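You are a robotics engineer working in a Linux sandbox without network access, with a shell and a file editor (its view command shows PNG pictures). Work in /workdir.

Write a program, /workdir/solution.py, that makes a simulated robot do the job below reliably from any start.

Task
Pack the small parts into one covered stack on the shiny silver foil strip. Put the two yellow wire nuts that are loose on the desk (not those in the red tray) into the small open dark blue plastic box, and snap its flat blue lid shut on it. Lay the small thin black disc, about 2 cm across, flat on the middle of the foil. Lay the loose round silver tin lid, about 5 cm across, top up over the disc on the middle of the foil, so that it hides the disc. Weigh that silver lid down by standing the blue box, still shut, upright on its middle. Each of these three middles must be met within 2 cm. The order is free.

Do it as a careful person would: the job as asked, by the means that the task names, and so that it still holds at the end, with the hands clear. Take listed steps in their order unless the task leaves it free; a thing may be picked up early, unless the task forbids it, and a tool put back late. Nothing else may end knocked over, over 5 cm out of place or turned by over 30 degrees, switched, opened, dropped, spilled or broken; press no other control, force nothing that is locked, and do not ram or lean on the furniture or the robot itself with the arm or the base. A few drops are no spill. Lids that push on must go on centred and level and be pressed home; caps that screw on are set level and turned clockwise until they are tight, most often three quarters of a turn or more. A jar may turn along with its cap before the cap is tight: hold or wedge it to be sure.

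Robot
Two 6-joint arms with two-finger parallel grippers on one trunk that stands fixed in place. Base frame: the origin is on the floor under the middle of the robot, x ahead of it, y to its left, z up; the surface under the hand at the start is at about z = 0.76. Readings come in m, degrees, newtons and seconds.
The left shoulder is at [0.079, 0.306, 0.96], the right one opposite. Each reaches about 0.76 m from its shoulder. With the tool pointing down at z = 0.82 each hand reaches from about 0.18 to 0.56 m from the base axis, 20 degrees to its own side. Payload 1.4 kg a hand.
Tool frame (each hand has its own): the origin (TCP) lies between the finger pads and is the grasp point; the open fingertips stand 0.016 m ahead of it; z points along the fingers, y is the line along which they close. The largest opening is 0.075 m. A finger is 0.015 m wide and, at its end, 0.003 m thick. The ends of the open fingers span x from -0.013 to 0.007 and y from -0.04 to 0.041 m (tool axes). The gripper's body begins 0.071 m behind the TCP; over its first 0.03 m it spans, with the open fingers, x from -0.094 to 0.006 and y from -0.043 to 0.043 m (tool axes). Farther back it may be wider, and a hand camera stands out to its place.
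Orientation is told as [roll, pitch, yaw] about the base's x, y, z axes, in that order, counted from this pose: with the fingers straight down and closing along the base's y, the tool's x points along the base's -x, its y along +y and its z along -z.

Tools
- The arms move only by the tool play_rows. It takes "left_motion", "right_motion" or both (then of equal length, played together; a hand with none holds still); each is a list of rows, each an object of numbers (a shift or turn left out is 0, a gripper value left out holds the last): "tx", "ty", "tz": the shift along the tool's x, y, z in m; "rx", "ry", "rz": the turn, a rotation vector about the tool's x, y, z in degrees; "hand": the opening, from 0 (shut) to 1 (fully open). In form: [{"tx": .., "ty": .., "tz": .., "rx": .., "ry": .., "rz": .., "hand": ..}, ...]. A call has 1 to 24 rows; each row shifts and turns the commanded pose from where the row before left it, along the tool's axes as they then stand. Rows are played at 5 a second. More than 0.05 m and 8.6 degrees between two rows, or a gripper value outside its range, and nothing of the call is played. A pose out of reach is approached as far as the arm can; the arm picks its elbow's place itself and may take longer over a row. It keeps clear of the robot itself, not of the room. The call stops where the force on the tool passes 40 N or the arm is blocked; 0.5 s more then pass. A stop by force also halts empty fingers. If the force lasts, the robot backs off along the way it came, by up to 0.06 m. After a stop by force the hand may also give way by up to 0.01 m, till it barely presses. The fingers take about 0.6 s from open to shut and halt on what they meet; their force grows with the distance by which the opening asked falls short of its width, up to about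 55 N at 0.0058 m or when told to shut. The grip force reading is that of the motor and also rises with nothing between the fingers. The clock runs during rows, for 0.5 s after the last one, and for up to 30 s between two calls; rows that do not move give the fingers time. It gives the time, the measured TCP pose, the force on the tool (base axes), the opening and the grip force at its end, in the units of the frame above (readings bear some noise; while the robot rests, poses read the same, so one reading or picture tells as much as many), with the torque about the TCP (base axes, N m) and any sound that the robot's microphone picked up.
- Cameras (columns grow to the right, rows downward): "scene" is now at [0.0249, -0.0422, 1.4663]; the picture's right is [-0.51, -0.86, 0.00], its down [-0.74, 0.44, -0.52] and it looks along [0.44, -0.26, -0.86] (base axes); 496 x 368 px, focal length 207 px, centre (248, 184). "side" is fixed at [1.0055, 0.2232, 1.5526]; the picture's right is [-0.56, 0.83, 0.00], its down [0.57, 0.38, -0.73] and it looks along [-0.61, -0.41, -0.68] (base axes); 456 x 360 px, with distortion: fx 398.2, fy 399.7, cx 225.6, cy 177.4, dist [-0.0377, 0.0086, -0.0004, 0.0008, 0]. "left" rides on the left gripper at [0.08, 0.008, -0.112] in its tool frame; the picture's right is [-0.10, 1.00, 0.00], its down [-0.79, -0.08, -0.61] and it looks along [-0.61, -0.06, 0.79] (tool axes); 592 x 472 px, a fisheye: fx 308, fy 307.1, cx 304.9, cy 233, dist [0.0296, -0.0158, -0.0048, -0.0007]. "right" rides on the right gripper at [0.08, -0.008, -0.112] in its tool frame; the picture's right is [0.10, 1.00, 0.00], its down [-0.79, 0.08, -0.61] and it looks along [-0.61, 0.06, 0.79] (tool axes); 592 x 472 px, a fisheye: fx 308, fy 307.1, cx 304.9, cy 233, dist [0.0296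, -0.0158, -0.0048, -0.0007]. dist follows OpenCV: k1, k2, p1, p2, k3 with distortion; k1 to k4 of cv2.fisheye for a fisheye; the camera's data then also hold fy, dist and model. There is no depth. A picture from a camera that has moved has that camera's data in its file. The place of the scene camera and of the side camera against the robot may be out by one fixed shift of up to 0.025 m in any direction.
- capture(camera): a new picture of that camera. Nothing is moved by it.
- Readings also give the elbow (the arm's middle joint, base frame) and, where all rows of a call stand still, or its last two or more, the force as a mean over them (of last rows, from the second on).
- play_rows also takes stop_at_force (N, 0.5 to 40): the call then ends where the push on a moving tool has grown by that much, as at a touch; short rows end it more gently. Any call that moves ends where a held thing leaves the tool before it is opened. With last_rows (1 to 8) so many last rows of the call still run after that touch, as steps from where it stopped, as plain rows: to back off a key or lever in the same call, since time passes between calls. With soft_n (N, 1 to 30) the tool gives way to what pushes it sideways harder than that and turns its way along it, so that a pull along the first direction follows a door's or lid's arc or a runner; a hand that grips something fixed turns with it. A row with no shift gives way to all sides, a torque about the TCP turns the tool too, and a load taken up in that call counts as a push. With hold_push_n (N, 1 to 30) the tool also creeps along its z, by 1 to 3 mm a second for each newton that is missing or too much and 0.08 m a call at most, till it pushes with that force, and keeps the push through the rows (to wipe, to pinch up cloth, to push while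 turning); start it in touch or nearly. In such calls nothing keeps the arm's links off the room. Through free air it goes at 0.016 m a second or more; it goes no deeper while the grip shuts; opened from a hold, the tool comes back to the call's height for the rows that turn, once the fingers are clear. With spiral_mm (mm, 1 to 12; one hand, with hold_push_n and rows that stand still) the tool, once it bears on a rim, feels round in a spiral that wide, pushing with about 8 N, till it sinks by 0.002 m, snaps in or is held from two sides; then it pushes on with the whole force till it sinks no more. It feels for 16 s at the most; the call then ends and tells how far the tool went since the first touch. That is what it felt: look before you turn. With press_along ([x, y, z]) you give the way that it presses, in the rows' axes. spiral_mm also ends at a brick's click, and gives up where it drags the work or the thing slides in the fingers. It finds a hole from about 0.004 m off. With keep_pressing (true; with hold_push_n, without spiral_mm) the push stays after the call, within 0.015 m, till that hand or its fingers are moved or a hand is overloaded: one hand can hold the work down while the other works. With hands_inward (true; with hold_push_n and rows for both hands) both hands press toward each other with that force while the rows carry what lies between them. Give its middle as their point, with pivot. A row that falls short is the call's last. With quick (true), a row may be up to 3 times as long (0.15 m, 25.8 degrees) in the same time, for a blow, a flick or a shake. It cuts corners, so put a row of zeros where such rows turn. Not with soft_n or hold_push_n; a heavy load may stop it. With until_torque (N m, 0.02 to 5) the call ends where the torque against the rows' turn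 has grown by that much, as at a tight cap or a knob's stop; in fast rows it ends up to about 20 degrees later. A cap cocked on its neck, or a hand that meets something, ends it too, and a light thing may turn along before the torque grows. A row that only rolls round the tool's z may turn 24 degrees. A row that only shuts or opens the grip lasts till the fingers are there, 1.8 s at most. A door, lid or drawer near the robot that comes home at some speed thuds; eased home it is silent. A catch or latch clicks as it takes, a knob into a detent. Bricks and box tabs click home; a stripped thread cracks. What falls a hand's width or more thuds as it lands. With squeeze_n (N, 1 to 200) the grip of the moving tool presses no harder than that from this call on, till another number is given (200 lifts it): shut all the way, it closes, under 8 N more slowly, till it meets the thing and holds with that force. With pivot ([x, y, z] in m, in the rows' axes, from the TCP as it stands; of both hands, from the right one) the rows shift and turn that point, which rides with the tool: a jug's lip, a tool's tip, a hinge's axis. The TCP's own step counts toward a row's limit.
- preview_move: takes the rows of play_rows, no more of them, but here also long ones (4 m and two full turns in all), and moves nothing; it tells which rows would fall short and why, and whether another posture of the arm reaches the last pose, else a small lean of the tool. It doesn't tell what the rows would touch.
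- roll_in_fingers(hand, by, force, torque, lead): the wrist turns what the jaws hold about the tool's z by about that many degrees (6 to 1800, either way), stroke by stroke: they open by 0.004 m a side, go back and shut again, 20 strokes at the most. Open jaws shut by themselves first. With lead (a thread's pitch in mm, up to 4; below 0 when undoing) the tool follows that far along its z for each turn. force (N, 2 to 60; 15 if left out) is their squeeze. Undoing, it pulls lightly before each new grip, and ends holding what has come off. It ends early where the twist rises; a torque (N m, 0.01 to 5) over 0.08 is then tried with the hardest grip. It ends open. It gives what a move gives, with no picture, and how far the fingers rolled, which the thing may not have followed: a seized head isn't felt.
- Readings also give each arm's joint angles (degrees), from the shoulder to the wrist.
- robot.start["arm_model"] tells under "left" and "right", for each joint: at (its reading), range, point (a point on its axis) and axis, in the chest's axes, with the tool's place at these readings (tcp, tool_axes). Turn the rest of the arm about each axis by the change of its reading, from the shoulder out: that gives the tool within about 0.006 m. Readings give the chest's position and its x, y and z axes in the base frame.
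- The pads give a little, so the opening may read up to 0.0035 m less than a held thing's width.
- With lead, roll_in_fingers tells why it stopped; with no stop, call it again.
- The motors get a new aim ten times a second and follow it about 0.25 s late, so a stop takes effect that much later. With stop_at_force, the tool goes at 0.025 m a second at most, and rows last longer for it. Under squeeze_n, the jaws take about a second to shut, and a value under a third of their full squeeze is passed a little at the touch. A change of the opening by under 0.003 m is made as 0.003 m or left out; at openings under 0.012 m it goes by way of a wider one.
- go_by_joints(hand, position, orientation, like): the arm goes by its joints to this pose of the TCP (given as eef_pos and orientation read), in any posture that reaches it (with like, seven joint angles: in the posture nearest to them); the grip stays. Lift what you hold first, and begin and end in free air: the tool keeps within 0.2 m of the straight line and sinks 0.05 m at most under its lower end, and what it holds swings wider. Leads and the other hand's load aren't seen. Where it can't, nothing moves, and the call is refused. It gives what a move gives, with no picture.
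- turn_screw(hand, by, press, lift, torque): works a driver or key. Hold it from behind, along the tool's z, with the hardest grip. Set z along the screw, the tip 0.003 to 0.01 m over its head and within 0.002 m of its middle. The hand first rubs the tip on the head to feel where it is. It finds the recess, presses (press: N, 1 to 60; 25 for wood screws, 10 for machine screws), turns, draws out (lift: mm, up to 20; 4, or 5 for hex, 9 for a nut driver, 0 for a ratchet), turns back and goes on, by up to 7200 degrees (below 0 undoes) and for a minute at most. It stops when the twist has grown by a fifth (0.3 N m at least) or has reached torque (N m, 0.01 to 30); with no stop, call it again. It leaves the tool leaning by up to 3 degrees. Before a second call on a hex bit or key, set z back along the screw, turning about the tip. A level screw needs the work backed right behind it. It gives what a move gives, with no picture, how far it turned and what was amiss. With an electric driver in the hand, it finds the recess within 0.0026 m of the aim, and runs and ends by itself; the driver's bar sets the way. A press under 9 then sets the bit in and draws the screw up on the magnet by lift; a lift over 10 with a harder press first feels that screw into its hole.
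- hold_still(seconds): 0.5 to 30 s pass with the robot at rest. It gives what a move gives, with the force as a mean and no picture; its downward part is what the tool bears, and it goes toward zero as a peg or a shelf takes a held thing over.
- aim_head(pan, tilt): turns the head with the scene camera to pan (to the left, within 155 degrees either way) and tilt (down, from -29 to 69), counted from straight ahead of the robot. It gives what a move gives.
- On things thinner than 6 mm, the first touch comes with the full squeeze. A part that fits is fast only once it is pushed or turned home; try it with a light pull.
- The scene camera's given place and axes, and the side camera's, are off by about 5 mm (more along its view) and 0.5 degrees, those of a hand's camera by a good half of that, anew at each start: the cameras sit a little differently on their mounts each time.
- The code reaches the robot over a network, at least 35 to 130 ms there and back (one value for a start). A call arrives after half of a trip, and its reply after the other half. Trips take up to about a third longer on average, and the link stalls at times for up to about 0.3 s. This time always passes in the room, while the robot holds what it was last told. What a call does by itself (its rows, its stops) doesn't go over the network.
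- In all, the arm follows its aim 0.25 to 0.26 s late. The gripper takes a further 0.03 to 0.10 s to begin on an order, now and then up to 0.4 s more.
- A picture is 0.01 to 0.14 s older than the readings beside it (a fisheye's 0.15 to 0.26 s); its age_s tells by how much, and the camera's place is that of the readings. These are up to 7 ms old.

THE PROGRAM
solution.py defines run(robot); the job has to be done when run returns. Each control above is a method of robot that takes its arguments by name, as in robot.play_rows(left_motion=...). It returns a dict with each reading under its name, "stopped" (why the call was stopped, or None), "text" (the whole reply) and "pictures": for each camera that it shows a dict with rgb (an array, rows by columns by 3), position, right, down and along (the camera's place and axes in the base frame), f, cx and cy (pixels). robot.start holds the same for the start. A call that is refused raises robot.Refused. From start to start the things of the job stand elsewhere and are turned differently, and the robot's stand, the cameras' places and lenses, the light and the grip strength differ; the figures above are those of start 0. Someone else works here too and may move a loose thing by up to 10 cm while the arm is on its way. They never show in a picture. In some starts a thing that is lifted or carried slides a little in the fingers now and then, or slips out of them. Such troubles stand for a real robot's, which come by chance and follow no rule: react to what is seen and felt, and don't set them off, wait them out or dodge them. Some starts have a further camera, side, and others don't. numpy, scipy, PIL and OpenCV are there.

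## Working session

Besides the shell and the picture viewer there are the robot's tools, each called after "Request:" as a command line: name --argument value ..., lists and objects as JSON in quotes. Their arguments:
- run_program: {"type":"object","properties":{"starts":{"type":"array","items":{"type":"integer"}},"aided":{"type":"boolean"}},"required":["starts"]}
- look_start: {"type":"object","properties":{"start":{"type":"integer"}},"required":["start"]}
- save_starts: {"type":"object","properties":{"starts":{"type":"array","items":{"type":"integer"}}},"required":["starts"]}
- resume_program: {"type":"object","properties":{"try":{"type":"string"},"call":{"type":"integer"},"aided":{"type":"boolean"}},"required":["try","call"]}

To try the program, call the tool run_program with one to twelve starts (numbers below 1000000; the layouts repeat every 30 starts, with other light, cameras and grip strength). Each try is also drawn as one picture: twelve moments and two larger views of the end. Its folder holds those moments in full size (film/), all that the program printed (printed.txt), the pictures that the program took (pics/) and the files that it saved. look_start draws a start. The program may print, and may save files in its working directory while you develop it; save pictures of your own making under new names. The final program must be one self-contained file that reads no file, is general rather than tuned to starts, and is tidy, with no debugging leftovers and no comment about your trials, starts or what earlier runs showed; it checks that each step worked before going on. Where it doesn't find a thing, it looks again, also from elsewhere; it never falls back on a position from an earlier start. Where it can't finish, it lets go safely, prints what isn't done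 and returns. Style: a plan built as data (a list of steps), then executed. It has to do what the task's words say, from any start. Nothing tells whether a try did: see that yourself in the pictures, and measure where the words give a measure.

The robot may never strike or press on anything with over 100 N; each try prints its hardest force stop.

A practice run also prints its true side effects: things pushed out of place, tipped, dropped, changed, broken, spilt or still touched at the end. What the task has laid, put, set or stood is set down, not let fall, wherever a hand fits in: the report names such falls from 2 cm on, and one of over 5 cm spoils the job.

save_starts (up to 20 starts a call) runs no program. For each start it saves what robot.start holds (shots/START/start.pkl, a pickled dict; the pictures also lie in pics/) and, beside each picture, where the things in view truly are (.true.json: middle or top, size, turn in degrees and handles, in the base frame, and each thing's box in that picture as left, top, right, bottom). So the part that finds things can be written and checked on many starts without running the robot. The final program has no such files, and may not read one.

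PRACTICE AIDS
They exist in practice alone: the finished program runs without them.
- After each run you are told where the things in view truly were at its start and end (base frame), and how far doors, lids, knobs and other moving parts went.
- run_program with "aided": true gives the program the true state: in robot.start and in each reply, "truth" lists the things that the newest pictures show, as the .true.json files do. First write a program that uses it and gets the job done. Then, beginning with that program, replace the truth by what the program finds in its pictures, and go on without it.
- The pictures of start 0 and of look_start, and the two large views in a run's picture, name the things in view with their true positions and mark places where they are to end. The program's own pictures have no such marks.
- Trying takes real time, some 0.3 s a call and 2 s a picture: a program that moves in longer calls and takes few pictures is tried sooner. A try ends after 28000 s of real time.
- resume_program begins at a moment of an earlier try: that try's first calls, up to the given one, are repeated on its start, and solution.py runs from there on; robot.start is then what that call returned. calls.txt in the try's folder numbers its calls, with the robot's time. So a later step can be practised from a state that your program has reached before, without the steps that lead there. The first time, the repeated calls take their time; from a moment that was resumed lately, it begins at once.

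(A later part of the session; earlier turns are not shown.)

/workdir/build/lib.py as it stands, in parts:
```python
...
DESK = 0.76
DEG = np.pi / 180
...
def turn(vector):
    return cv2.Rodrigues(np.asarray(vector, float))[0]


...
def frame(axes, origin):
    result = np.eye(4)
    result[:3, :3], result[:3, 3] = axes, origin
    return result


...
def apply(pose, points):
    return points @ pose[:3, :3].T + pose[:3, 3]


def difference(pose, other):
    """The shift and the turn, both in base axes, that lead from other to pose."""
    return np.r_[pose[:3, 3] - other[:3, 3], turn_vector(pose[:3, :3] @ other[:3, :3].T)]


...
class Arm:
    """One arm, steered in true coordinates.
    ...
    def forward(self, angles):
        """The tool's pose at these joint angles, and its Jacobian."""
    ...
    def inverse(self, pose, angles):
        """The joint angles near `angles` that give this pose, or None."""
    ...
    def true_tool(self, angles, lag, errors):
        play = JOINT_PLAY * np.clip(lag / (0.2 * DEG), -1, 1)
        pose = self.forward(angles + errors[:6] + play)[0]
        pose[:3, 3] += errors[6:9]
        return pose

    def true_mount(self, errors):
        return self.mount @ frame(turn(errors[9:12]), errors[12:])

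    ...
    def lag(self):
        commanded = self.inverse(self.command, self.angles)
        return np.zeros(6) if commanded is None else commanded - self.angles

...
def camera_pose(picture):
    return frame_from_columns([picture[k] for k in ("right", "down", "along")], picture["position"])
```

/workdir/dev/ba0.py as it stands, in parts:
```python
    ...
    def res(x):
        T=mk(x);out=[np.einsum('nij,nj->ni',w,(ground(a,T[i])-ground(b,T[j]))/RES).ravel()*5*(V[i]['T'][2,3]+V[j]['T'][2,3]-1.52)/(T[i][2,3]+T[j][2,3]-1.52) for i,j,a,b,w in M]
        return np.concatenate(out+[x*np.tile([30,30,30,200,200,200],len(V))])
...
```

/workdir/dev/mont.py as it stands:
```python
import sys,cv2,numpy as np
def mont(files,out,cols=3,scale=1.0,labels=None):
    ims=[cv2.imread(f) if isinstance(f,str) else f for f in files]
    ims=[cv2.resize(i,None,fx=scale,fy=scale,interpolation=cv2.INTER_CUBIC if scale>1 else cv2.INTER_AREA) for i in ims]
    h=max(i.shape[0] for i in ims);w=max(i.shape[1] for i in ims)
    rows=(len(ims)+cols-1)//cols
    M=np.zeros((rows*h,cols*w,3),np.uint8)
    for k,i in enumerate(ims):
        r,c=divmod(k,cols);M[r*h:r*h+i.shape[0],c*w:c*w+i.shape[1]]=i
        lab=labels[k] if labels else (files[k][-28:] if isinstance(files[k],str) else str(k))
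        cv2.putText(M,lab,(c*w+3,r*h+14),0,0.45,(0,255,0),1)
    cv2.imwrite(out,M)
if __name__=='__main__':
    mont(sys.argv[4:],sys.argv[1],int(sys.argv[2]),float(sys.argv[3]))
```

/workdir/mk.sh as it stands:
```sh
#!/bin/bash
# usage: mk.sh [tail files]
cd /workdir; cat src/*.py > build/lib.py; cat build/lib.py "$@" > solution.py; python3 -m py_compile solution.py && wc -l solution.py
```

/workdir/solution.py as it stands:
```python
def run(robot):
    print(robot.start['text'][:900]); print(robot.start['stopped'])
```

View /workdir/view/a.png

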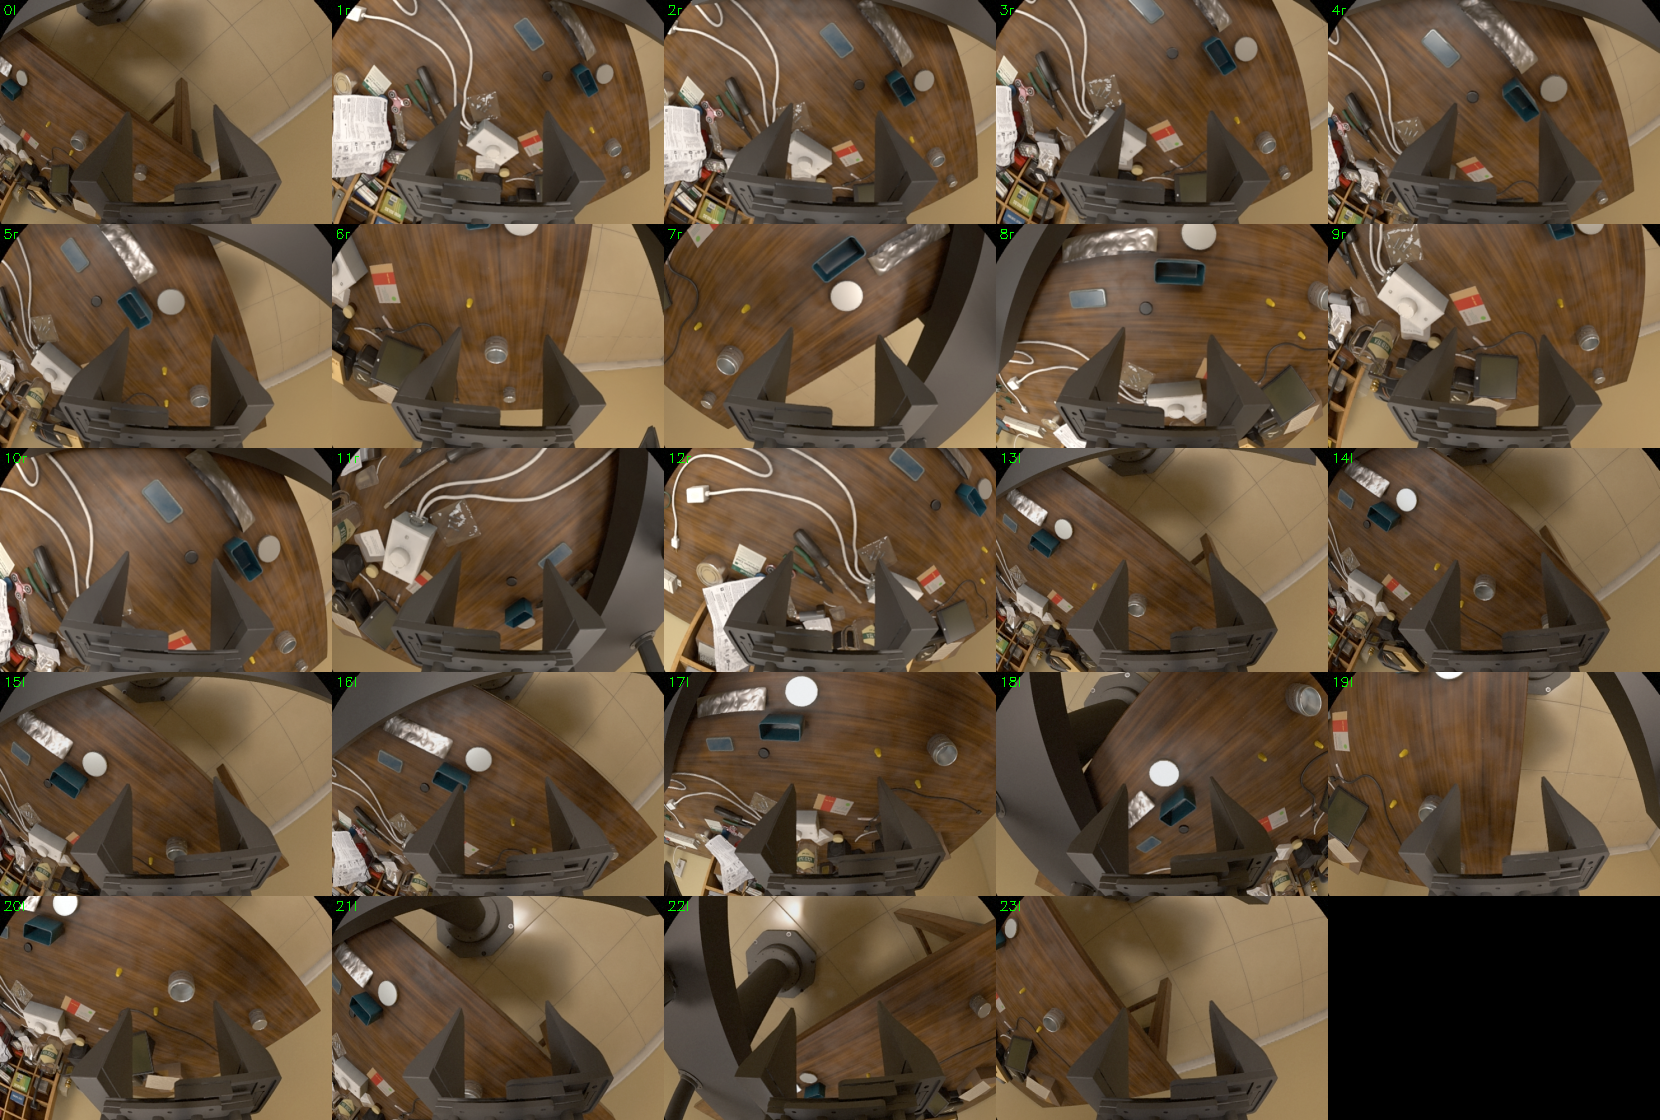

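```bash
cd /workdir
cat > src/30_view.py <<'E'

# ---------------------------------------------------------------- pictures

CELL = 0.001                                   # the desk is mapped in cells of this size
MAP_ORIGIN = np.array([0.12, -0.52])
MAP_SHAPE = (560, 1200)


def cell_places(step):
    """The middles of the map's blocks of step by step cells."""
    i, j = np.mgrid[:MAP_SHAPE[0] // step, :MAP_SHAPE[1] // step]
    return MAP_ORIGIN + CELL * (np.stack([i, j], -1) * step + (step - 1) / 2)


def at_height(places, z):
    places = np.asarray(places, float)
    return np.concatenate([places, np.full(places.shape[:-1] + (1,), z)], -1)


def blur(image, sigma):
    return cv2.GaussianBlur(image, (0, 0), sigma)


def sample(image, pixels, interpolation=cv2.INTER_LINEAR):
    """The image's values at a two-dimensional array of pixels; zero outside it."""
    return cv2.remap(image, np.ascontiguousarray(pixels, np.float32), None, interpolation)


def disk(radius):
    return cv2.getStructuringElement(cv2.MORPH_ELLIPSE, (2 * radius + 1, 2 * radius + 1))


class View:
    """A picture from a hand camera, with the pose that the calibration gives it."""

    def __init__(self, arm, picture):
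        self.arm, self.rgb, self.opening = arm, picture["rgb"], arm.width
        self.focal = np.array([picture["f"], picture["fy"]])
        self.centre = np.array([picture["cx"], picture["cy"]])
        self.lens = np.r_[picture["dist"][::-1], 1]
        self.angles = arm.inverse(camera_pose(picture) @ np.linalg.inv(arm.mount), arm.angles)
        self.lag = arm.lag()
        self.slack = np.zeros(6)               # what the arm's calibration leaves unexplained
        self.update_pose()
        self.wood = self.find_wood()
        self.grain = self.bare = None

    def update_pose(self):
        arm = self.arm
        pose = arm.true_tool(self.angles, self.lag, arm.errors) @ arm.true_mount(arm.errors)
        self.pose = frame(turn(self.slack[3:]) @ pose[:3, :3], pose[:3, 3] + self.slack[:3])

    def sensitivity(self):
        """How the camera's pose changes with each of the arm's errors."""
        tool, jacobian = self.arm.forward(self.angles + self.arm.errors[:6])
        lever = self.pose[:3, 3] - tool[:3, 3] - self.arm.errors[6:9]
        result = np.zeros((6, 15))
        result[:, :6] = jacobian
        result[:3, :6] += np.cross(jacobian[3:].T, lever).T
        result[:3, 6:9] = np.eye(3)
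        result[3:, 9:12] = result[:3, 12:] = self.pose[:3, :3]
        return result

    def project(self, points):
        local = (points - self.pose[:3, 3]) @ self.pose[:3, :3]
        radius = np.hypot(local[..., 0], local[..., 1]) + 1e-12
        angle = np.minimum(np.arctan2(radius, local[..., 2]), 1.4)
        scale = angle * np.polyval(self.lens, angle ** 2) / radius
        return self.centre + self.focal * scale[..., None] * local[..., :2]

    def on_plane(self, pixels, z):
        """Where the rays through these pixels meet the level plane at height z."""
        flat = (pixels - self.centre) / self.focal
        radius = np.linalg.norm(flat, axis=-1, keepdims=True) + 1e-12
        angle = radius
        for _ in range(6):
            angle = radius / np.polyval(self.lens, angle ** 2)
        rays = np.concatenate([flat * np.sin(angle) / radius, np.cos(angle)], -1) @ self.pose[:3, :3].T
        return self.pose[:3, 3] + rays * (z - self.pose[2, 3]) / np.minimum(rays[..., 2:], -1e-3)

    def find_wood(self):
        red, green, blue = np.log(blur(self.rgb.astype(np.float32), 1.2) + 2).transpose(2, 0, 1)
        wood = (red - blue > 0.42) & (red - green > 0.25) & (red - green < 0.9) & (red < np.log(215))
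        return wood.astype(np.uint8)

    def lay_flat(self):
        """Spread the grain of the desk, as this picture shows it, over the map."""
        places = cell_places(4)
        pixels = cv2.resize(self.project(at_height(places, DESK)).astype(np.float32), MAP_SHAPE[::-1])
        steep = np.linalg.norm(places - self.pose[:2, 3], axis=-1) < 1.3 * (self.pose[2, 3] - DESK)
        bare = sample(cv2.erode(self.wood, disk(3), borderValue=0), pixels, cv2.INTER_NEAREST)
        bare = (bare * np.kron(steep, np.ones((4, 4), np.uint8))).astype(np.float32)
        shade = sample(np.log(self.rgb.sum(2, dtype=np.float32) + 20), pixels, cv2.INTER_CUBIC) * bare
        fine, coarse = (blur(shade, s) / (blur(bare, s) + 1e-4) for s in (1.0, 4.0))
        self.grain, self.bare = (fine - coarse) * bare, bare.astype(np.uint8)

E
cat > src/40_calib.py <<'E'

# ---------------------------------------------------------------- calibration

ERROR_SPREAD = np.r_[np.array([1.5, 1.5, 1.5, 3, 3, 3]) * DEG, [0.007] * 3, [0.3 * DEG] * 3, [0.0025] * 3]
SLACK_SPREAD = np.r_[[0.0004] * 3, [0.12 * DEG] * 3]
PATCH = 18                                     # half the side of a patch of grain, in cells


@dataclass
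class Link:
    """Patches of grain that two views share: their rays, and the weights of their misfit."""
    views: tuple
    rays: tuple
    weights: np.ndarray


def correlation_peak(scores):
    """The place of the best score from the middle, to a fraction of a cell, and its weight."""
    i, j = np.unravel_index(scores.argmax(), scores.shape)
    if scores[i, j] < 0.6 or not (0 < i < len(scores) - 1 and 0 < j < len(scores) - 1):
        return None
    near = scores[i - 1:i + 2, j - 1:j + 2].astype(float)
    slope = np.array([near[2, 1] - near[0, 1], near[1, 2] - near[1, 0]]) / 2
    mixed = (near[2, 2] + near[0, 0] - near[2, 0] - near[0, 2]) / 4
    bend = -np.array([[near[2, 1] + near[0, 1] - 2 * near[1, 1], mixed],
                      [mixed, near[1, 2] + near[1, 0] - 2 * near[1, 1]]])
    if np.linalg.eigvalsh(bend)[0] < 5e-4:
        return None
    shift = np.array([i, j]) - len(scores) // 2 + np.linalg.solve(bend, slope)
    return shift, np.linalg.cholesky(bend / (1.03 - near[1, 1])).T


def link_views(first, second, reach):
    """Find the patches of one view in the other, up to `reach` cells from where expected."""
    outer = PATCH + reach
    shared = cv2.blur((first.bare * second.bare).astype(np.float32), (2 * PATCH, 2 * PATCH))
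    places, shifts, weights = [], [], []
    for i, j in itertools.product(*(range(outer, size - outer, 26) for size in MAP_SHAPE)):
        if shared[i, j] > 0.9:
            peak = correlation_peak(cv2.matchTemplate(
                second.grain[i - outer:i + outer + 1, j - outer:j + outer + 1],
                first.grain[i - PATCH:i + PATCH + 1, j - PATCH:j + PATCH + 1], cv2.TM_CCOEFF_NORMED))
            if peak:
                places.append(MAP_ORIGIN + CELL * np.array([i, j]))
                shifts.append(CELL * peak[0])
                weights.append(3 * peak[1] / CELL)
    if len(places) < 4:
        return None
    ends = np.array(places), np.array(places) + shifts
    rays = tuple(apply(np.linalg.inv(view.pose), at_height(end, DESK)) for view, end in zip((first, second), ends))
    return Link((first, second), rays, np.array(weights))


def ray_feet(view, rays):
    """Where these rays of a view meet the desk, and how that changes with the view's pose."""
    rays = rays @ view.pose[:3, :3].T
    rays *= (DESK - view.pose[2, 3]) / rays[:, 2:]
    by_shift = np.tile(np.eye(2, 3), (len(rays), 1, 1))
    by_shift[:, :, 2] = -rays[:, :2] / rays[:, 2:]
    return view.pose[:2, 3] + rays[:, :2], np.concatenate([by_shift, np.cross(rays[:, None], by_shift)], 2)


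class Calibration:
    """Finds the arms' errors by making the desk's grain agree in all their pictures."""

    def __init__(self, arms):
        self.arms, self.views, self.links = arms, [], []

    def partners(self, view, among, count):
        overlap = [int((view.bare[::8, ::8] & other.bare[::8, ::8]).sum()) for other in among]
        return [among[i] for i in np.argsort(overlap)[::-1][:count]]

    def connect(self, view, partners, reach):
        self.links = [link for link in self.links if link.views[0] is not view]
        self.links += filter(None, (link_views(view, other, reach) for other in partners))

    def solve(self, tolerances=(2, 1, 1)):
        """Robust least squares; each round forgives misfits up to its tolerance."""
        shared = 15 * len(self.arms)
        slots = {view: np.arange(6) + 6 * n for n, view in enumerate(self.views)}
        spread = np.r_[np.tile(ERROR_SPREAD, len(self.arms)), np.tile(SLACK_SPREAD, len(self.views))]
        for tolerance in tolerances:
            normal, slope = np.zeros((6 * len(slots),) * 2), np.zeros(6 * len(slots))
            for link in self.links:
                (one, by_one), (two, by_two) = map(ray_feet, link.views, link.rays)
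                misfit = np.einsum("nij,nj->ni", link.weights, one - two)
                trust = 1 / np.sqrt(tolerance ** 2 + (misfit ** 2).sum(1, keepdims=True))
                rows = (link.weights @ np.concatenate([by_one, -by_two], 2) * trust[..., None]).reshape(-1, 12)
                where = np.concatenate([slots[view] for view in link.views])
                normal[np.ix_(where, where)] += rows.T @ rows
                slope[where] += rows.T @ (misfit * trust).ravel()
            chain = np.eye(len(slope), len(spread), shared)
            for view in self.views:
                first = 15 * self.arms.index(view.arm)
                chain[slots[view], first:first + 15] = view.sensitivity()
            values = np.concatenate([arm.errors for arm in self.arms] + [view.slack for view in self.views])
            values -= np.linalg.solve(chain.T @ normal @ chain + np.diag(spread ** -2.0),
                                      chain.T @ slope + values / spread ** 2)
            for n, arm in enumerate(self.arms):
                arm.errors = values[15 * n:15 * n + 15]
            for view in self.views:
                view.slack = values[shared + slots[view]]
                view.update_pose()

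    def add(self, view):
        """Take in a picture of an arm that is calibrated already."""
        view.lay_flat()
        self.connect(view, self.partners(view, self.views, 3), 5)
        self.views.append(view)
        self.solve()

    def begin_arm(self, views):
        """Calibrate one arm from its first pictures, taking them in one after the other."""
        self.views += views
        for count, view in enumerate(views[1:], 1):
            for stale in views[:count + 1] if count < 5 else [view]:
                stale.update_pose()
                stale.lay_flat()
            self.connect(view, self.partners(view, views[:count], 3), 14)
            self.solve((30, 15, 8, 4, 2, 1))

    def mosaic(self, arm):
        views = [view for view in self.views if view.arm is arm]
        for view in views:
            view.lay_flat()
        return sum(view.grain for view in views) / np.maximum(sum(view.bare for view in views), 1)

    def join_arms(self):
        """Bring the second arm's map of the grain into register with the first one's."""
        fixed, loose = (np.clip(self.mosaic(arm), -0.05, 0.05).astype(np.float32) for arm in self.arms)
        arm, margin, options = self.arms[1], 70, []
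        pivot = (arm.points[0, :2] + arm.errors[6:8] - MAP_ORIGIN) / CELL
        padded = cv2.copyMakeBorder(fixed, *[margin] * 4, cv2.BORDER_CONSTANT)
        for angle in np.arange(-8, 8.1, 0.5):
            turned = cv2.warpAffine(loose, cv2.getRotationMatrix2D(pivot[::-1], angle, 1), MAP_SHAPE[::-1])
            scores = cv2.matchTemplate(padded, turned, cv2.TM_CCORR)
            options.append((scores.max(), angle, np.unravel_index(scores.argmax(), scores.shape)))
        _, angle, place = max(options)
        arm.errors[0] += angle * DEG * np.sign(arm.axes[0, 2])
        arm.errors[6:8] += (np.array(place) - margin) * CELL
        for view in self.views:
            view.update_pose()
        self.options=options
        self.relink(8, (8, 4, 2, 1))
        self.relink(4, (2, 1, 1))

    def relink(self, reach, tolerances):
        for view in self.views:
            view.lay_flat()
        for view in self.views:
            partners = []
            for arm in self.arms:
                partners += self.partners(view, [v for v in self.views if v.arm is arm and v is not view], 2)
            self.connect(view, partners, reach)
        self.solve(tolerances)

E
cat > dev/off.py <<'E'
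import sys,pickle,types,time
sys.path.insert(0,'/workdir/build');sys.path.insert(0,'/workdir/dev')
from lib import *
from mont import mont
np.set_printoptions(precision=2,suppress=True,linewidth=200)
def load(run):
    start,log,_=pickle.load(open(run+'/log.pkl','rb'))
    rb=types.SimpleNamespace(start=start);arms={s:Arm(rb,s) for s in('right','left')};V=[];T={}
    for e in log:
        a=arms[e['side']];a.angles=e['angles'];a.command=a.forward(e['angles']+e['lag'])[0]
        a.reply=dict(a.reply,**{a.side+'_gripper_width':e['width']});V.append(View(a,e['pic']))
        for t in e['truth'] or []: T[(t['name'],tuple(np.round(t['centre'],2)))]=t
    return list(arms.values()),V,list(T.values())
def stats(c):
    out=[]
    for l in c.links:
        (a,_),(b,_)=map(ray_feet,l.views,l.rays);out.append(np.linalg.norm(np.einsum('nij,nj->ni',l.weights,a-b),axis=1))
    cross=sum(len(o) for o,l in zip(out,c.links) if l.views[0].arm is not l.views[1].arm)
    o=np.concatenate(out);return len(o),cross,round(float(np.median(o)),2),round(float((o>3).mean()),2)
E
cat > dev/cal1.py <<'E'
from off import *
for st in sys.argv[1:]:
    arms,V,T=load(f'runs/010_start{st}');c=Calibration(arms);t=time.time()
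    for a in arms:
        W=[v for v in V if v.arm is a];W=[W[i] for i in (3,2,1,4,5,7,6,8,9,0,10,11)]
        c.begin_arm(W);print(st,a.side,stats(c),a.errors[:6]/DEG,a.errors[6:9]*1e3,round(time.time()-t,1))
    c.join_arms();print('  peak',np.array([o[0] for o in c.options]).round(0),max(c.options)[1:])
    for a in arms: print('  ',a.errors[:6]/DEG,a.errors[6:9]*1e3,a.errors[9:12]/DEG,a.errors[12:]*1e3)
    S=np.array([v.slack for v in V]);print('  ',stats(c),S.std(0)[:3]*1e3,S.std(0)[3:]/DEG,round(time.time()-t,1))
    pickle.dump(([a.errors for a in arms],[v.slack for v in V]),open(f'runs/010_start{st}/cal.pkl','wb'))
E
./mk.sh; python3 dev/cal1.py 0 1 7 21 29 38
```

```text
489 solution.py
0 right (1827, 0, 1.21, 0.19) [-0.59 -0.32  1.25 -1.61  0.62  3.04] [-0.    0.    2.33] 1.4
0 left (3030, 0, 1.14, 0.23) [ 4.45  1.1   1.16 -4.12  1.25 -2.  ] [ 0.   -0.    9.62] 3.2
  peak [ 3.  4.  4.  4.  4.  3.  4.  4.  4.  5.  4.  4.  4.  5.  5.  6.  9.  8.  8. 11. 13. 15. 16. 19. 21. 23. 19. 10. 12. 14. 14. 11.  8.] (np.float64(4.5), (np.int64(71), np.int64(66)))
   [-0.63 -0.14  0.61 -1.18  0.47  3.68] [ 0.88  0.56 -3.76] [-0.54 -0.18 -0.15] [ 1.03  1.24 -1.8 ]
   [ 0.7   0.49 -0.09 -2.59  0.98 -1.72] [-0.88 -0.56  0.16] [-0.23 -0.07 -0.06] [ 0.68  0.43 -3.94]
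   (6463, 2944, 0.6, 0.02) [0.29 0.3  0.38] [0.25 0.15 0.05] 8.8
1 right (1853, 0, 0.84, 0.25) [ 4.48 -0.04 -0.58  2.23  2.73 -1.39] [-0.    0.   -6.44] 1.6
1 left (4916, 0, 0.87, 0.25) [-2.47 -1.26  0.73  6.06 -0.66  4.45] [ 0.   -0.   -2.08] 4.0
  peak [ 6.  7.  8.  9.  7.  7.  9.  8.  8. 11. 12. 12. 15. 17. 24. 38. 65. 65. 41. 25. 17. 15. 10. 10.  9.  8. 10.  8.  7.  9.  7.  8.  8.] (np.float64(0.5), (np.int64(50), np.int64(75)))
   [ 2.78 -0.19  0.14  1.54  2.87 -1.31] [ 1.8  -2.39 -5.98] [-0.02 -0.16 -0.16] [ 0.42  0.65 -8.06]
   [-1.4  -0.55  0.54  5.43 -0.67  4.47] [-1.8   2.39 -8.41] [0.17 0.33 0.1 ] [ 1.82  0.19 -6.11]
   (9297, 3778, 0.46, 0.01) [0.17 0.27 0.44] [0.24 0.13 0.08] 11.4
7 right (2135, 0, 1.41, 0.31) [-2.38 -0.68  1.17 -2.83 -1.26 -6.17] [-0.   -0.    5.65] 1.8
7 left (3872, 0, 1.84, 0.39) [-0.11  3.72  0.31 -1.4   0.44 -1.65] [-0.    0.   15.38] 4.5
  peak [ 6.  6.  6.  6.  8.  8.  9.  9.  8.  8.  9. 10. 11. 11. 13. 18. 17. 10. 10. 10.  9. 10. 10. 10.  9.  8.  7.  7.  6.  7.  6.  6.  5.] (np.float64(-0.5), (np.int64(98), np.int64(62)))
   [-1.49  0.33 -0.25 -2.83 -1.38 -5.46] [-14.38   0.48  -2.14] [-0.28  0.42  0.28] [-0.52  4.07 -4.41]
   [ 0.8   0.37  0.11  0.6  -0.6  -0.64] [14.38 -0.48 -1.6 ] [-0.26  0.08  0.13] [-1.42  2.11 -6.27]
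   (5994, 2445, 0.7, 0.04) [0.26 0.33 0.39] [0.27 0.17 0.06] 12.1
21 right (1711, 0, 0.68, 0.2) [-1.95  1.11  0.49 -2.53  1.45  2.37] [ 0.   -0.   14.99] 1.4
21 left (2741, 0, 0.93, 0.25) [-1.83  2.11 -0.08  0.02  1.8  -3.24] [-0.    0.   12.92] 3.4
  peak [ 8.  9.  7.  8.  9. 12. 15. 13. 13. 19. 20. 47. 57. 40. 32. 20. 19. 13. 10. 10.  9.  8. 10.  9.  7.  6.  8.  6.  6.  5.  5.  5.  5.] (np.float64(-2.0), (np.int64(91), np.int64(64)))
   [-0.06  0.37 -0.12 -1.18  1.2   3.28] [-5.3   0.46 -2.95] [-0.33 -0.09 -0.05] [0.01 3.51 0.71]
   [ 0.36  0.8  -0.71  1.17  0.79 -2.18] [ 5.3  -0.46 -3.24] [-0.7  -0.01  0.02] [ 0.35  5.3  -1.94]
   (5639, 2536, 0.51, 0.0) [0.24 0.35 0.39] [0.19 0.13 0.11] 9.4
29 right (1646, 0, 1.26, 0.3) [ 2.93  1.2  -0.25 -0.46 -1.35 -1.93] [ 0.   -0.    5.21] 1.5
29 left (3487, 0, 1.43, 0.32) [-1.79  1.58  0.69 -0.7  -1.82  0.46] [ 0.   -0.   13.94] 3.5
  peak [ 4.  5.  5.  4.  5.  5.  4.  5.  5.  7.  7.  6.  6.  5.  7.  8.  8. 10. 10. 12. 13. 19. 24. 31. 46. 46. 28. 12.  9.  8. 10. 10.  9.] (np.float64(4.0), (np.int64(25), np.int64(76)))
   [ 1.3   0.29 -0.32  0.27 -1.37 -1.51] [ 8.36 -3.24 -4.  ] [-0.16  0.11  0.05] [ 0.04  4.12 -3.91]
   [-2.4   0.7  -0.17  0.64 -2.29  1.95] [-8.36  3.24 -0.5 ] [-0.24 -0.37 -0.34] [ 0.74  3.13 -6.41]
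   (6614, 2841, 0.44, 0.02) [0.31 0.29 0.46] [0.28 0.18 0.06] 9.5
38 right (1625, 0, 1.33, 0.23) [ 1.13  0.74  0.4   0.87  4.77 -0.75] [-0.    0.    3.05] 1.4
38 left (2955, 0, 1.8, 0.33) [ 1.21  3.16  2.44 -6.14 -2.16 -3.6 ] [ 0.  -0.  17.9] 3.4
  peak [ 5.  5.  5.  6.  5.  6.  7.  5.  6.  6.  6.  6.  7.  8.  8.  9.  9. 10. 12. 13. 13. 14. 13. 13. 10.  8.  7.  6.  6.  6.  6.  5.  6.] (np.float64(2.5), (np.int64(60), np.int64(64)))
   [ 0.99 -0.22  0.6   1.18  3.9  -0.16] [ 7.04  1.6  -7.29] [-0.26 -0.28 -0.14] [-2.22  2.69  0.69]
   [-0.32  0.72  0.72 -3.23 -1.73 -3.39] [-7.04 -1.6   2.42] [-0.27  0.04  0.06] [ 0.62  2.38 -3.14]
   (5122, 2110, 0.81, 0.03) [0.33 0.26 0.41] [0.31 0.15 0.08] 9.2
```

```bash
cd /workdir
cat > dev/cal2.py <<'E'
from off import *
import lib
out={}
for st in sys.argv[1:]:
    arms,V,T=load(f'runs/010_start{st}');c=Calibration(arms);c.views=V
    E,S=pickle.load(open(f'runs/010_start{st}/cal.pkl','rb'))
    for a,e in zip(arms,E): a.errors=e
    for v,s in zip(V,S): v.slack=s;v.update_pose()
    keep=lib.SLACK_SPREAD.copy();lib.SLACK_SPREAD*=6
    c.relink(4,(2,1,1));c.relink(4,(2,1,1));lib.SLACK_SPREAD[:]=keep
    S=np.array([v.slack for v in V]);print(st,stats(c),S.std(0)[:3]*1e3,S.std(0)[3:]/DEG)
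    n=[sum(len(l.weights) for l in c.links if v in l.views) for v in V]
    out[st]=[(v.arm.side,v.angles,v.lag,v.pose,k) for v,k in zip(V,n)]
pickle.dump(out,open('dev/free.pkl','wb'))
E
python3 dev/cal2.py 0 1 7 21 29 38
cat > dev/cal3.py <<'E'
from off import *
out=pickle.load(open('dev/free.pkl','rb'))
rows=[]
for st,L in out.items():
    start,log,_=pickle.load(open(f'runs/010_start{st}/log.pkl','rb'))
    for side in('right','left'):
        a=Arm(types.SimpleNamespace(start=start),side);W=[l for l in L if l[0]==side]
        D=np.diff([w[1] for w in W],axis=0,prepend=[W[0][1]])
        idx=[i for i,w in enumerate(W) if w[4]>150 and i>0]
        def model(x,i,mode):
            _,q,lag,P,_=W[i];dq=x[:6].copy()
            if 'b' in mode: dq+=x[16:22]*np.clip(lag/(0.2*DEG),-1,1)
            if 'd' in mode: dq+=x[16:22]*np.clip(D[i]/(0.5*DEG),-1,1)
            if 'g' in mode: dq+=x[22:28]*a.forward(q)[1][2]
            if 's' in mode: dq+=x[28:34]*(q-W[3][1])
            T=a.forward(q+dq)[0]@a.true_mount(x[:15]);T[:3,3]+=x[6:9]
            P=P.copy();P[:3,3]=(P[:3,3]-[.3,0,DESK])*(1+x[15])+[.3,0,DESK]
            return difference(P,T)/np.r_[[1e-3]*3,[DEG]*3]
        pr=np.r_[ERROR_SPREAD,0.02,[0.02]*6,[0.2]*6,[0.05]*6]
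        for mode in('','b','d','s'):
            r=least_squares(lambda x:np.r_[np.concatenate([model(x,i,mode)/[.5,.5,.5,.15,.15,.15] for i in idx]),x/pr],np.zeros(34),x_scale=pr);x=r.x
            R=np.array([model(x,i,mode) for i in idx])
            print(st,side[0],len(idx),mode.ljust(1),R.std(0),'sc',x[15].round(3),'z',(x[8]*1e3).round(1),'cam',x[12:15]*1e3,x[16:22]/DEG if mode in('b','d') else x[28:34]*100 if mode else '')
E
python3 dev/cal3.py
```

```text
0 (5555, 2436, 0.52, 0.02) [1.57 2.98 1.88] [0.29 0.19 0.07]
1 (7856, 3204, 0.46, 0.01) [1.97 3.18 2.01] [0.28 0.19 0.09]
7 (5288, 2071, 0.56, 0.04) [1.94 3.32 2.06] [0.35 0.25 0.09]
21 (5490, 2524, 0.52, 0.01) [1.37 2.38 1.65] [0.26 0.23 0.11]
29 (5741, 2442, 0.39, 0.03) [1.68 2.49 1.73] [0.32 0.22 0.07]
38 (4732, 1911, 0.76, 0.04) [1.96 3.02 1.84] [0.46 0.18 0.12]
0 r 10   [0.42 0.39 0.5  0.21 0.19 0.15] sc 0.05 z -1.5 cam [ 0.86  0.63 -1.18] 
0 r 10 b [0.31 0.22 0.5  0.2  0.14 0.05] sc 0.05 z -1.1 cam [ 1.14 -0.28  0.35] [-0.16 -0.01 -0.01 -0.14  0.    0.01]
0 r 10 d [0.3  0.29 0.49 0.19 0.14 0.07] sc 0.047 z -0.2 cam [ 1.37  0.48 -0.35] [-0.13 -0.06 -0.09 -0.11  0.03  0.03]
0 r 10 s [0.41 0.3  0.35 0.17 0.14 0.14] sc 0.042 z -4.3 cam [0.81 0.42 0.25] [-0.34  0.42 -0.96 -2.04  0.08 -0.17]
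0 l 11   [0.35 0.45 0.67 0.28 0.13 0.17] sc 0.049 z 0.9 cam [ 0.91 -0.44 -2.83] 
0 l 11 b [0.27 0.36 0.64 0.25 0.12 0.06] sc 0.048 z 1.8 cam [ 0.71 -0.96 -1.8 ] [-0.15 -0.04 -0.08 -0.08  0.12 -0.  ]
0 l 11 d [0.26 0.47 0.68 0.28 0.11 0.1 ] sc 0.047 z 0.1 cam [ 0.66 -0.27 -2.5 ] [-0.11  0.01 -0.04 -0.02  0.01  0.  ]
0 l 11 s [0.38 0.38 0.66 0.23 0.14 0.15] sc 0.04 z -2.4 cam [ 0.9   0.35 -1.99] [-0.65  0.   -1.11 -0.78  0.76 -0.09]
1 r 11   [0.51 0.52 0.38 0.17 0.16 0.14] sc 0.055 z -3.1 cam [ 0.08 -0.27 -7.7 ] 
1 r 11 b [0.25 0.31 0.4  0.15 0.12 0.07] sc 0.054 z -3.5 cam [ 0.27 -1.18 -6.25] [-0.17 -0.   -0.02 -0.15  0.02 -0.01]
1 r 11 d [0.25 0.36 0.35 0.17 0.11 0.06] sc 0.052 z -2.8 cam [ 0.39 -0.68 -6.53] [-0.16 -0.03 -0.09 -0.11 -0.04 -0.01]
1 r 11 s [0.52 0.45 0.35 0.11 0.1  0.12] sc 0.045 z -6.2 cam [ 0.09  0.1  -6.29] [-0.58 -0.18 -1.38 -1.89 -0.98 -0.06]
1 l 10   [0.55 0.44 0.39 0.22 0.13 0.15] sc 0.051 z -8.5 cam [ 1.99 -0.04 -5.13] 
1 l 10 b [0.25 0.2  0.4  0.21 0.11 0.06] sc 0.048 z -8.2 cam [ 1.68 -0.49 -4.56] [-0.19 -0.04 -0.09 -0.07 -0.04 -0.05]
1 l 10 d [0.38 0.38 0.36 0.17 0.1  0.08] sc 0.046 z -7.4 cam [ 1.67 -0.2  -4.22] [-0.14 -0.07 -0.19 -0.11  0.06 -0.03]
1 l 10 s [0.52 0.48 0.42 0.16 0.12 0.13] sc 0.042 z -10.2 cam [ 1.93  0.4  -4.09] [-0.45 -0.85 -1.49 -1.53  1.14 -0.07]
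7 r 10   [0.4  0.27 0.46 0.31 0.2  0.17] sc 0.055 z -0.7 cam [-0.85  3.55 -4.23] 
7 r 10 b [0.27 0.22 0.46 0.3  0.18 0.06] sc 0.056 z -0.4 cam [-0.86  2.41 -2.36] [-0.15  0.01 -0.01 -0.1  -0.01  0.03]
7 r 10 d [0.29 0.27 0.46 0.3  0.17 0.09] sc 0.053 z -0.2 cam [-0.45  3.33 -3.17] [-0.12 -0.01 -0.05 -0.1  -0.03  0.04]
7 r 10 s [0.44 0.21 0.38 0.26 0.18 0.16] sc 0.046 z -3.7 cam [-0.93  3.62 -2.94] [-0.24  0.29 -1.28 -1.71  1.03 -0.17]
7 l 10   [0.81 0.7  0.88 0.24 0.26 0.19] sc 0.054 z 2.9 cam [-0.78 -0.2  -3.77] 
7 l 10 b [0.66 0.63 0.87 0.21 0.21 0.14] sc 0.054 z 4.6 cam [-1.22 -0.29 -3.21] [-0.16 -0.12 -0.13 -0.13 -0.03 -0.06]
7 l 10 d [0.67 0.58 0.79 0.25 0.19 0.15] sc 0.051 z 4.3 cam [-1.4  -1.08 -2.13] [-0.13 -0.03 -0.09 -0.2   0.01 -0.03]
7 l 10 s [0.67 0.64 0.88 0.2  0.2  0.19] sc 0.042 z -0.5 cam [-0.55  0.59 -2.38] [-0.94 -0.64 -1.84 -1.56  0.27 -0.05]
21 r 10   [0.39 0.53 0.37 0.22 0.16 0.13] sc 0.036 z -3.9 cam [-0.38  3.56  1.5 ] 
21 r 10 b [0.22 0.4  0.24 0.2  0.13 0.1 ] sc 0.033 z -4.4 cam [-0.    2.96  2.44] [-0.15  0.04 -0.11 -0.11  0.08 -0.04]
21 r 10 d [0.19 0.41 0.46 0.17 0.07 0.08] sc 0.031 z -4.2 cam [-0.21  3.28  2.47] [-0.13  0.   -0.13 -0.11  0.06 -0.04]
21 r 10 s [0.41 0.52 0.33 0.17 0.13 0.12] sc 0.027 z -6.3 cam [-0.33  4.    2.44] [-0.42 -0.12 -1.18 -1.17  0.58 -0.05]
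21 l 8   [0.48 0.49 0.49 0.28 0.18 0.13] sc 0.04 z -0.6 cam [0.88 3.18 1.16] 
21 l 8 b [0.32 0.27 0.5  0.23 0.14 0.1 ] sc 0.04 z 1.4 cam [0.84 3.26 1.09] [-0.17 -0.06 -0.15 -0.14  0.17 -0.04]
21 l 8 d [0.29 0.18 0.59 0.23 0.09 0.04] sc 0.035 z 0.6 cam [0.17 2.98 1.73] [-0.14 -0.05 -0.16 -0.16  0.07 -0.02]
21 l 8 s [0.47 0.42 0.44 0.23 0.17 0.12] sc 0.032 z -3.3 cam [0.65 3.03 2.38] [-0.4   0.16 -1.04 -2.75  0.35 -0.17]
29 r 10   [0.48 0.42 0.54 0.24 0.18 0.16] sc 0.044 z -2.0 cam [-0.36  3.31 -3.79] 
29 r 10 b [0.28 0.27 0.55 0.22 0.11 0.08] sc 0.045 z -2.0 cam [-0.24  2.41 -2.14] [-0.16  0.04  0.02 -0.14  0.01  0.  ]
29 r 10 d [0.34 0.38 0.52 0.23 0.13 0.09] sc 0.042 z -2.5 cam [ 0.03  3.04 -2.87] [-0.12  0.02 -0.01 -0.11  0.02  0.02]
29 r 10 s [0.47 0.33 0.43 0.2  0.15 0.15] sc 0.037 z -4.8 cam [-0.39  3.15 -2.48] [-0.3   0.42 -0.95 -1.97  0.14 -0.19]
29 l 10   [0.57 0.41 0.67 0.3  0.16 0.16] sc 0.04 z -0.1 cam [ 1.    2.5  -5.55] 
29 l 10 b [0.25 0.29 0.64 0.27 0.14 0.07] sc 0.038 z 1.2 cam [ 0.58  1.26 -3.57] [-0.22 -0.04 -0.09 -0.16  0.1   0.01]
29 l 10 d [0.39 0.34 0.67 0.3  0.15 0.06] sc 0.039 z -2.3 cam [ 0.7  2.3 -4.9] [-0.15  0.05  0.03 -0.01  0.04  0.  ]
29 l 10 s [0.57 0.35 0.6  0.23 0.09 0.14] sc 0.03 z -5.6 cam [ 0.92  3.63 -4.87] [-0.5   0.72 -1.06 -1.29  1.45 -0.01]
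38 r 9   [0.43 0.55 0.51 0.26 0.15 0.15] sc 0.056 z -5.7 cam [-2.11  1.84  1.44] 
38 r 9 b [0.29 0.32 0.49 0.25 0.13 0.07] sc 0.057 z -5.5 cam [-1.82  2.07  1.83] [-0.17 -0.03 -0.03 -0.03  0.06 -0.01]
38 r 9 d [0.31 0.3  0.49 0.23 0.12 0.08] sc 0.053 z -5.3 cam [-1.55  1.87  2.17] [-0.16 -0.04 -0.09 -0.09  0.07  0.01]
38 r 9 s [0.43 0.42 0.43 0.2  0.14 0.16] sc 0.049 z -8.2 cam [-2.17  1.67  2.64] [-0.36  0.38 -0.9  -1.71  1.3  -0.2 ]
38 l 8   [0.51 0.46 0.87 0.41 0.18 0.18] sc 0.055 z 4.7 cam [ 0.76  1.89 -1.97] 
38 l 8 b [0.39 0.31 0.85 0.39 0.15 0.08] sc 0.057 z 1.7 cam [ 0.76  0.77 -0.15] [-0.19  0.04  0.12 -0.04 -0.12 -0.  ]
38 l 8 d [0.4  0.55 0.83 0.33 0.2  0.1 ] sc 0.056 z 4.0 cam [ 0.61  1.52 -1.43] [-0.15  0.02  0.03 -0.05  0.25  0.  ]
38 l 8 s [0.45 0.47 0.72 0.33 0.16 0.16] sc 0.046 z -1.4 cam [ 0.93  2.79 -1.31] [-0.6   1.12 -0.71 -1.48  5.89 -0.11]
```

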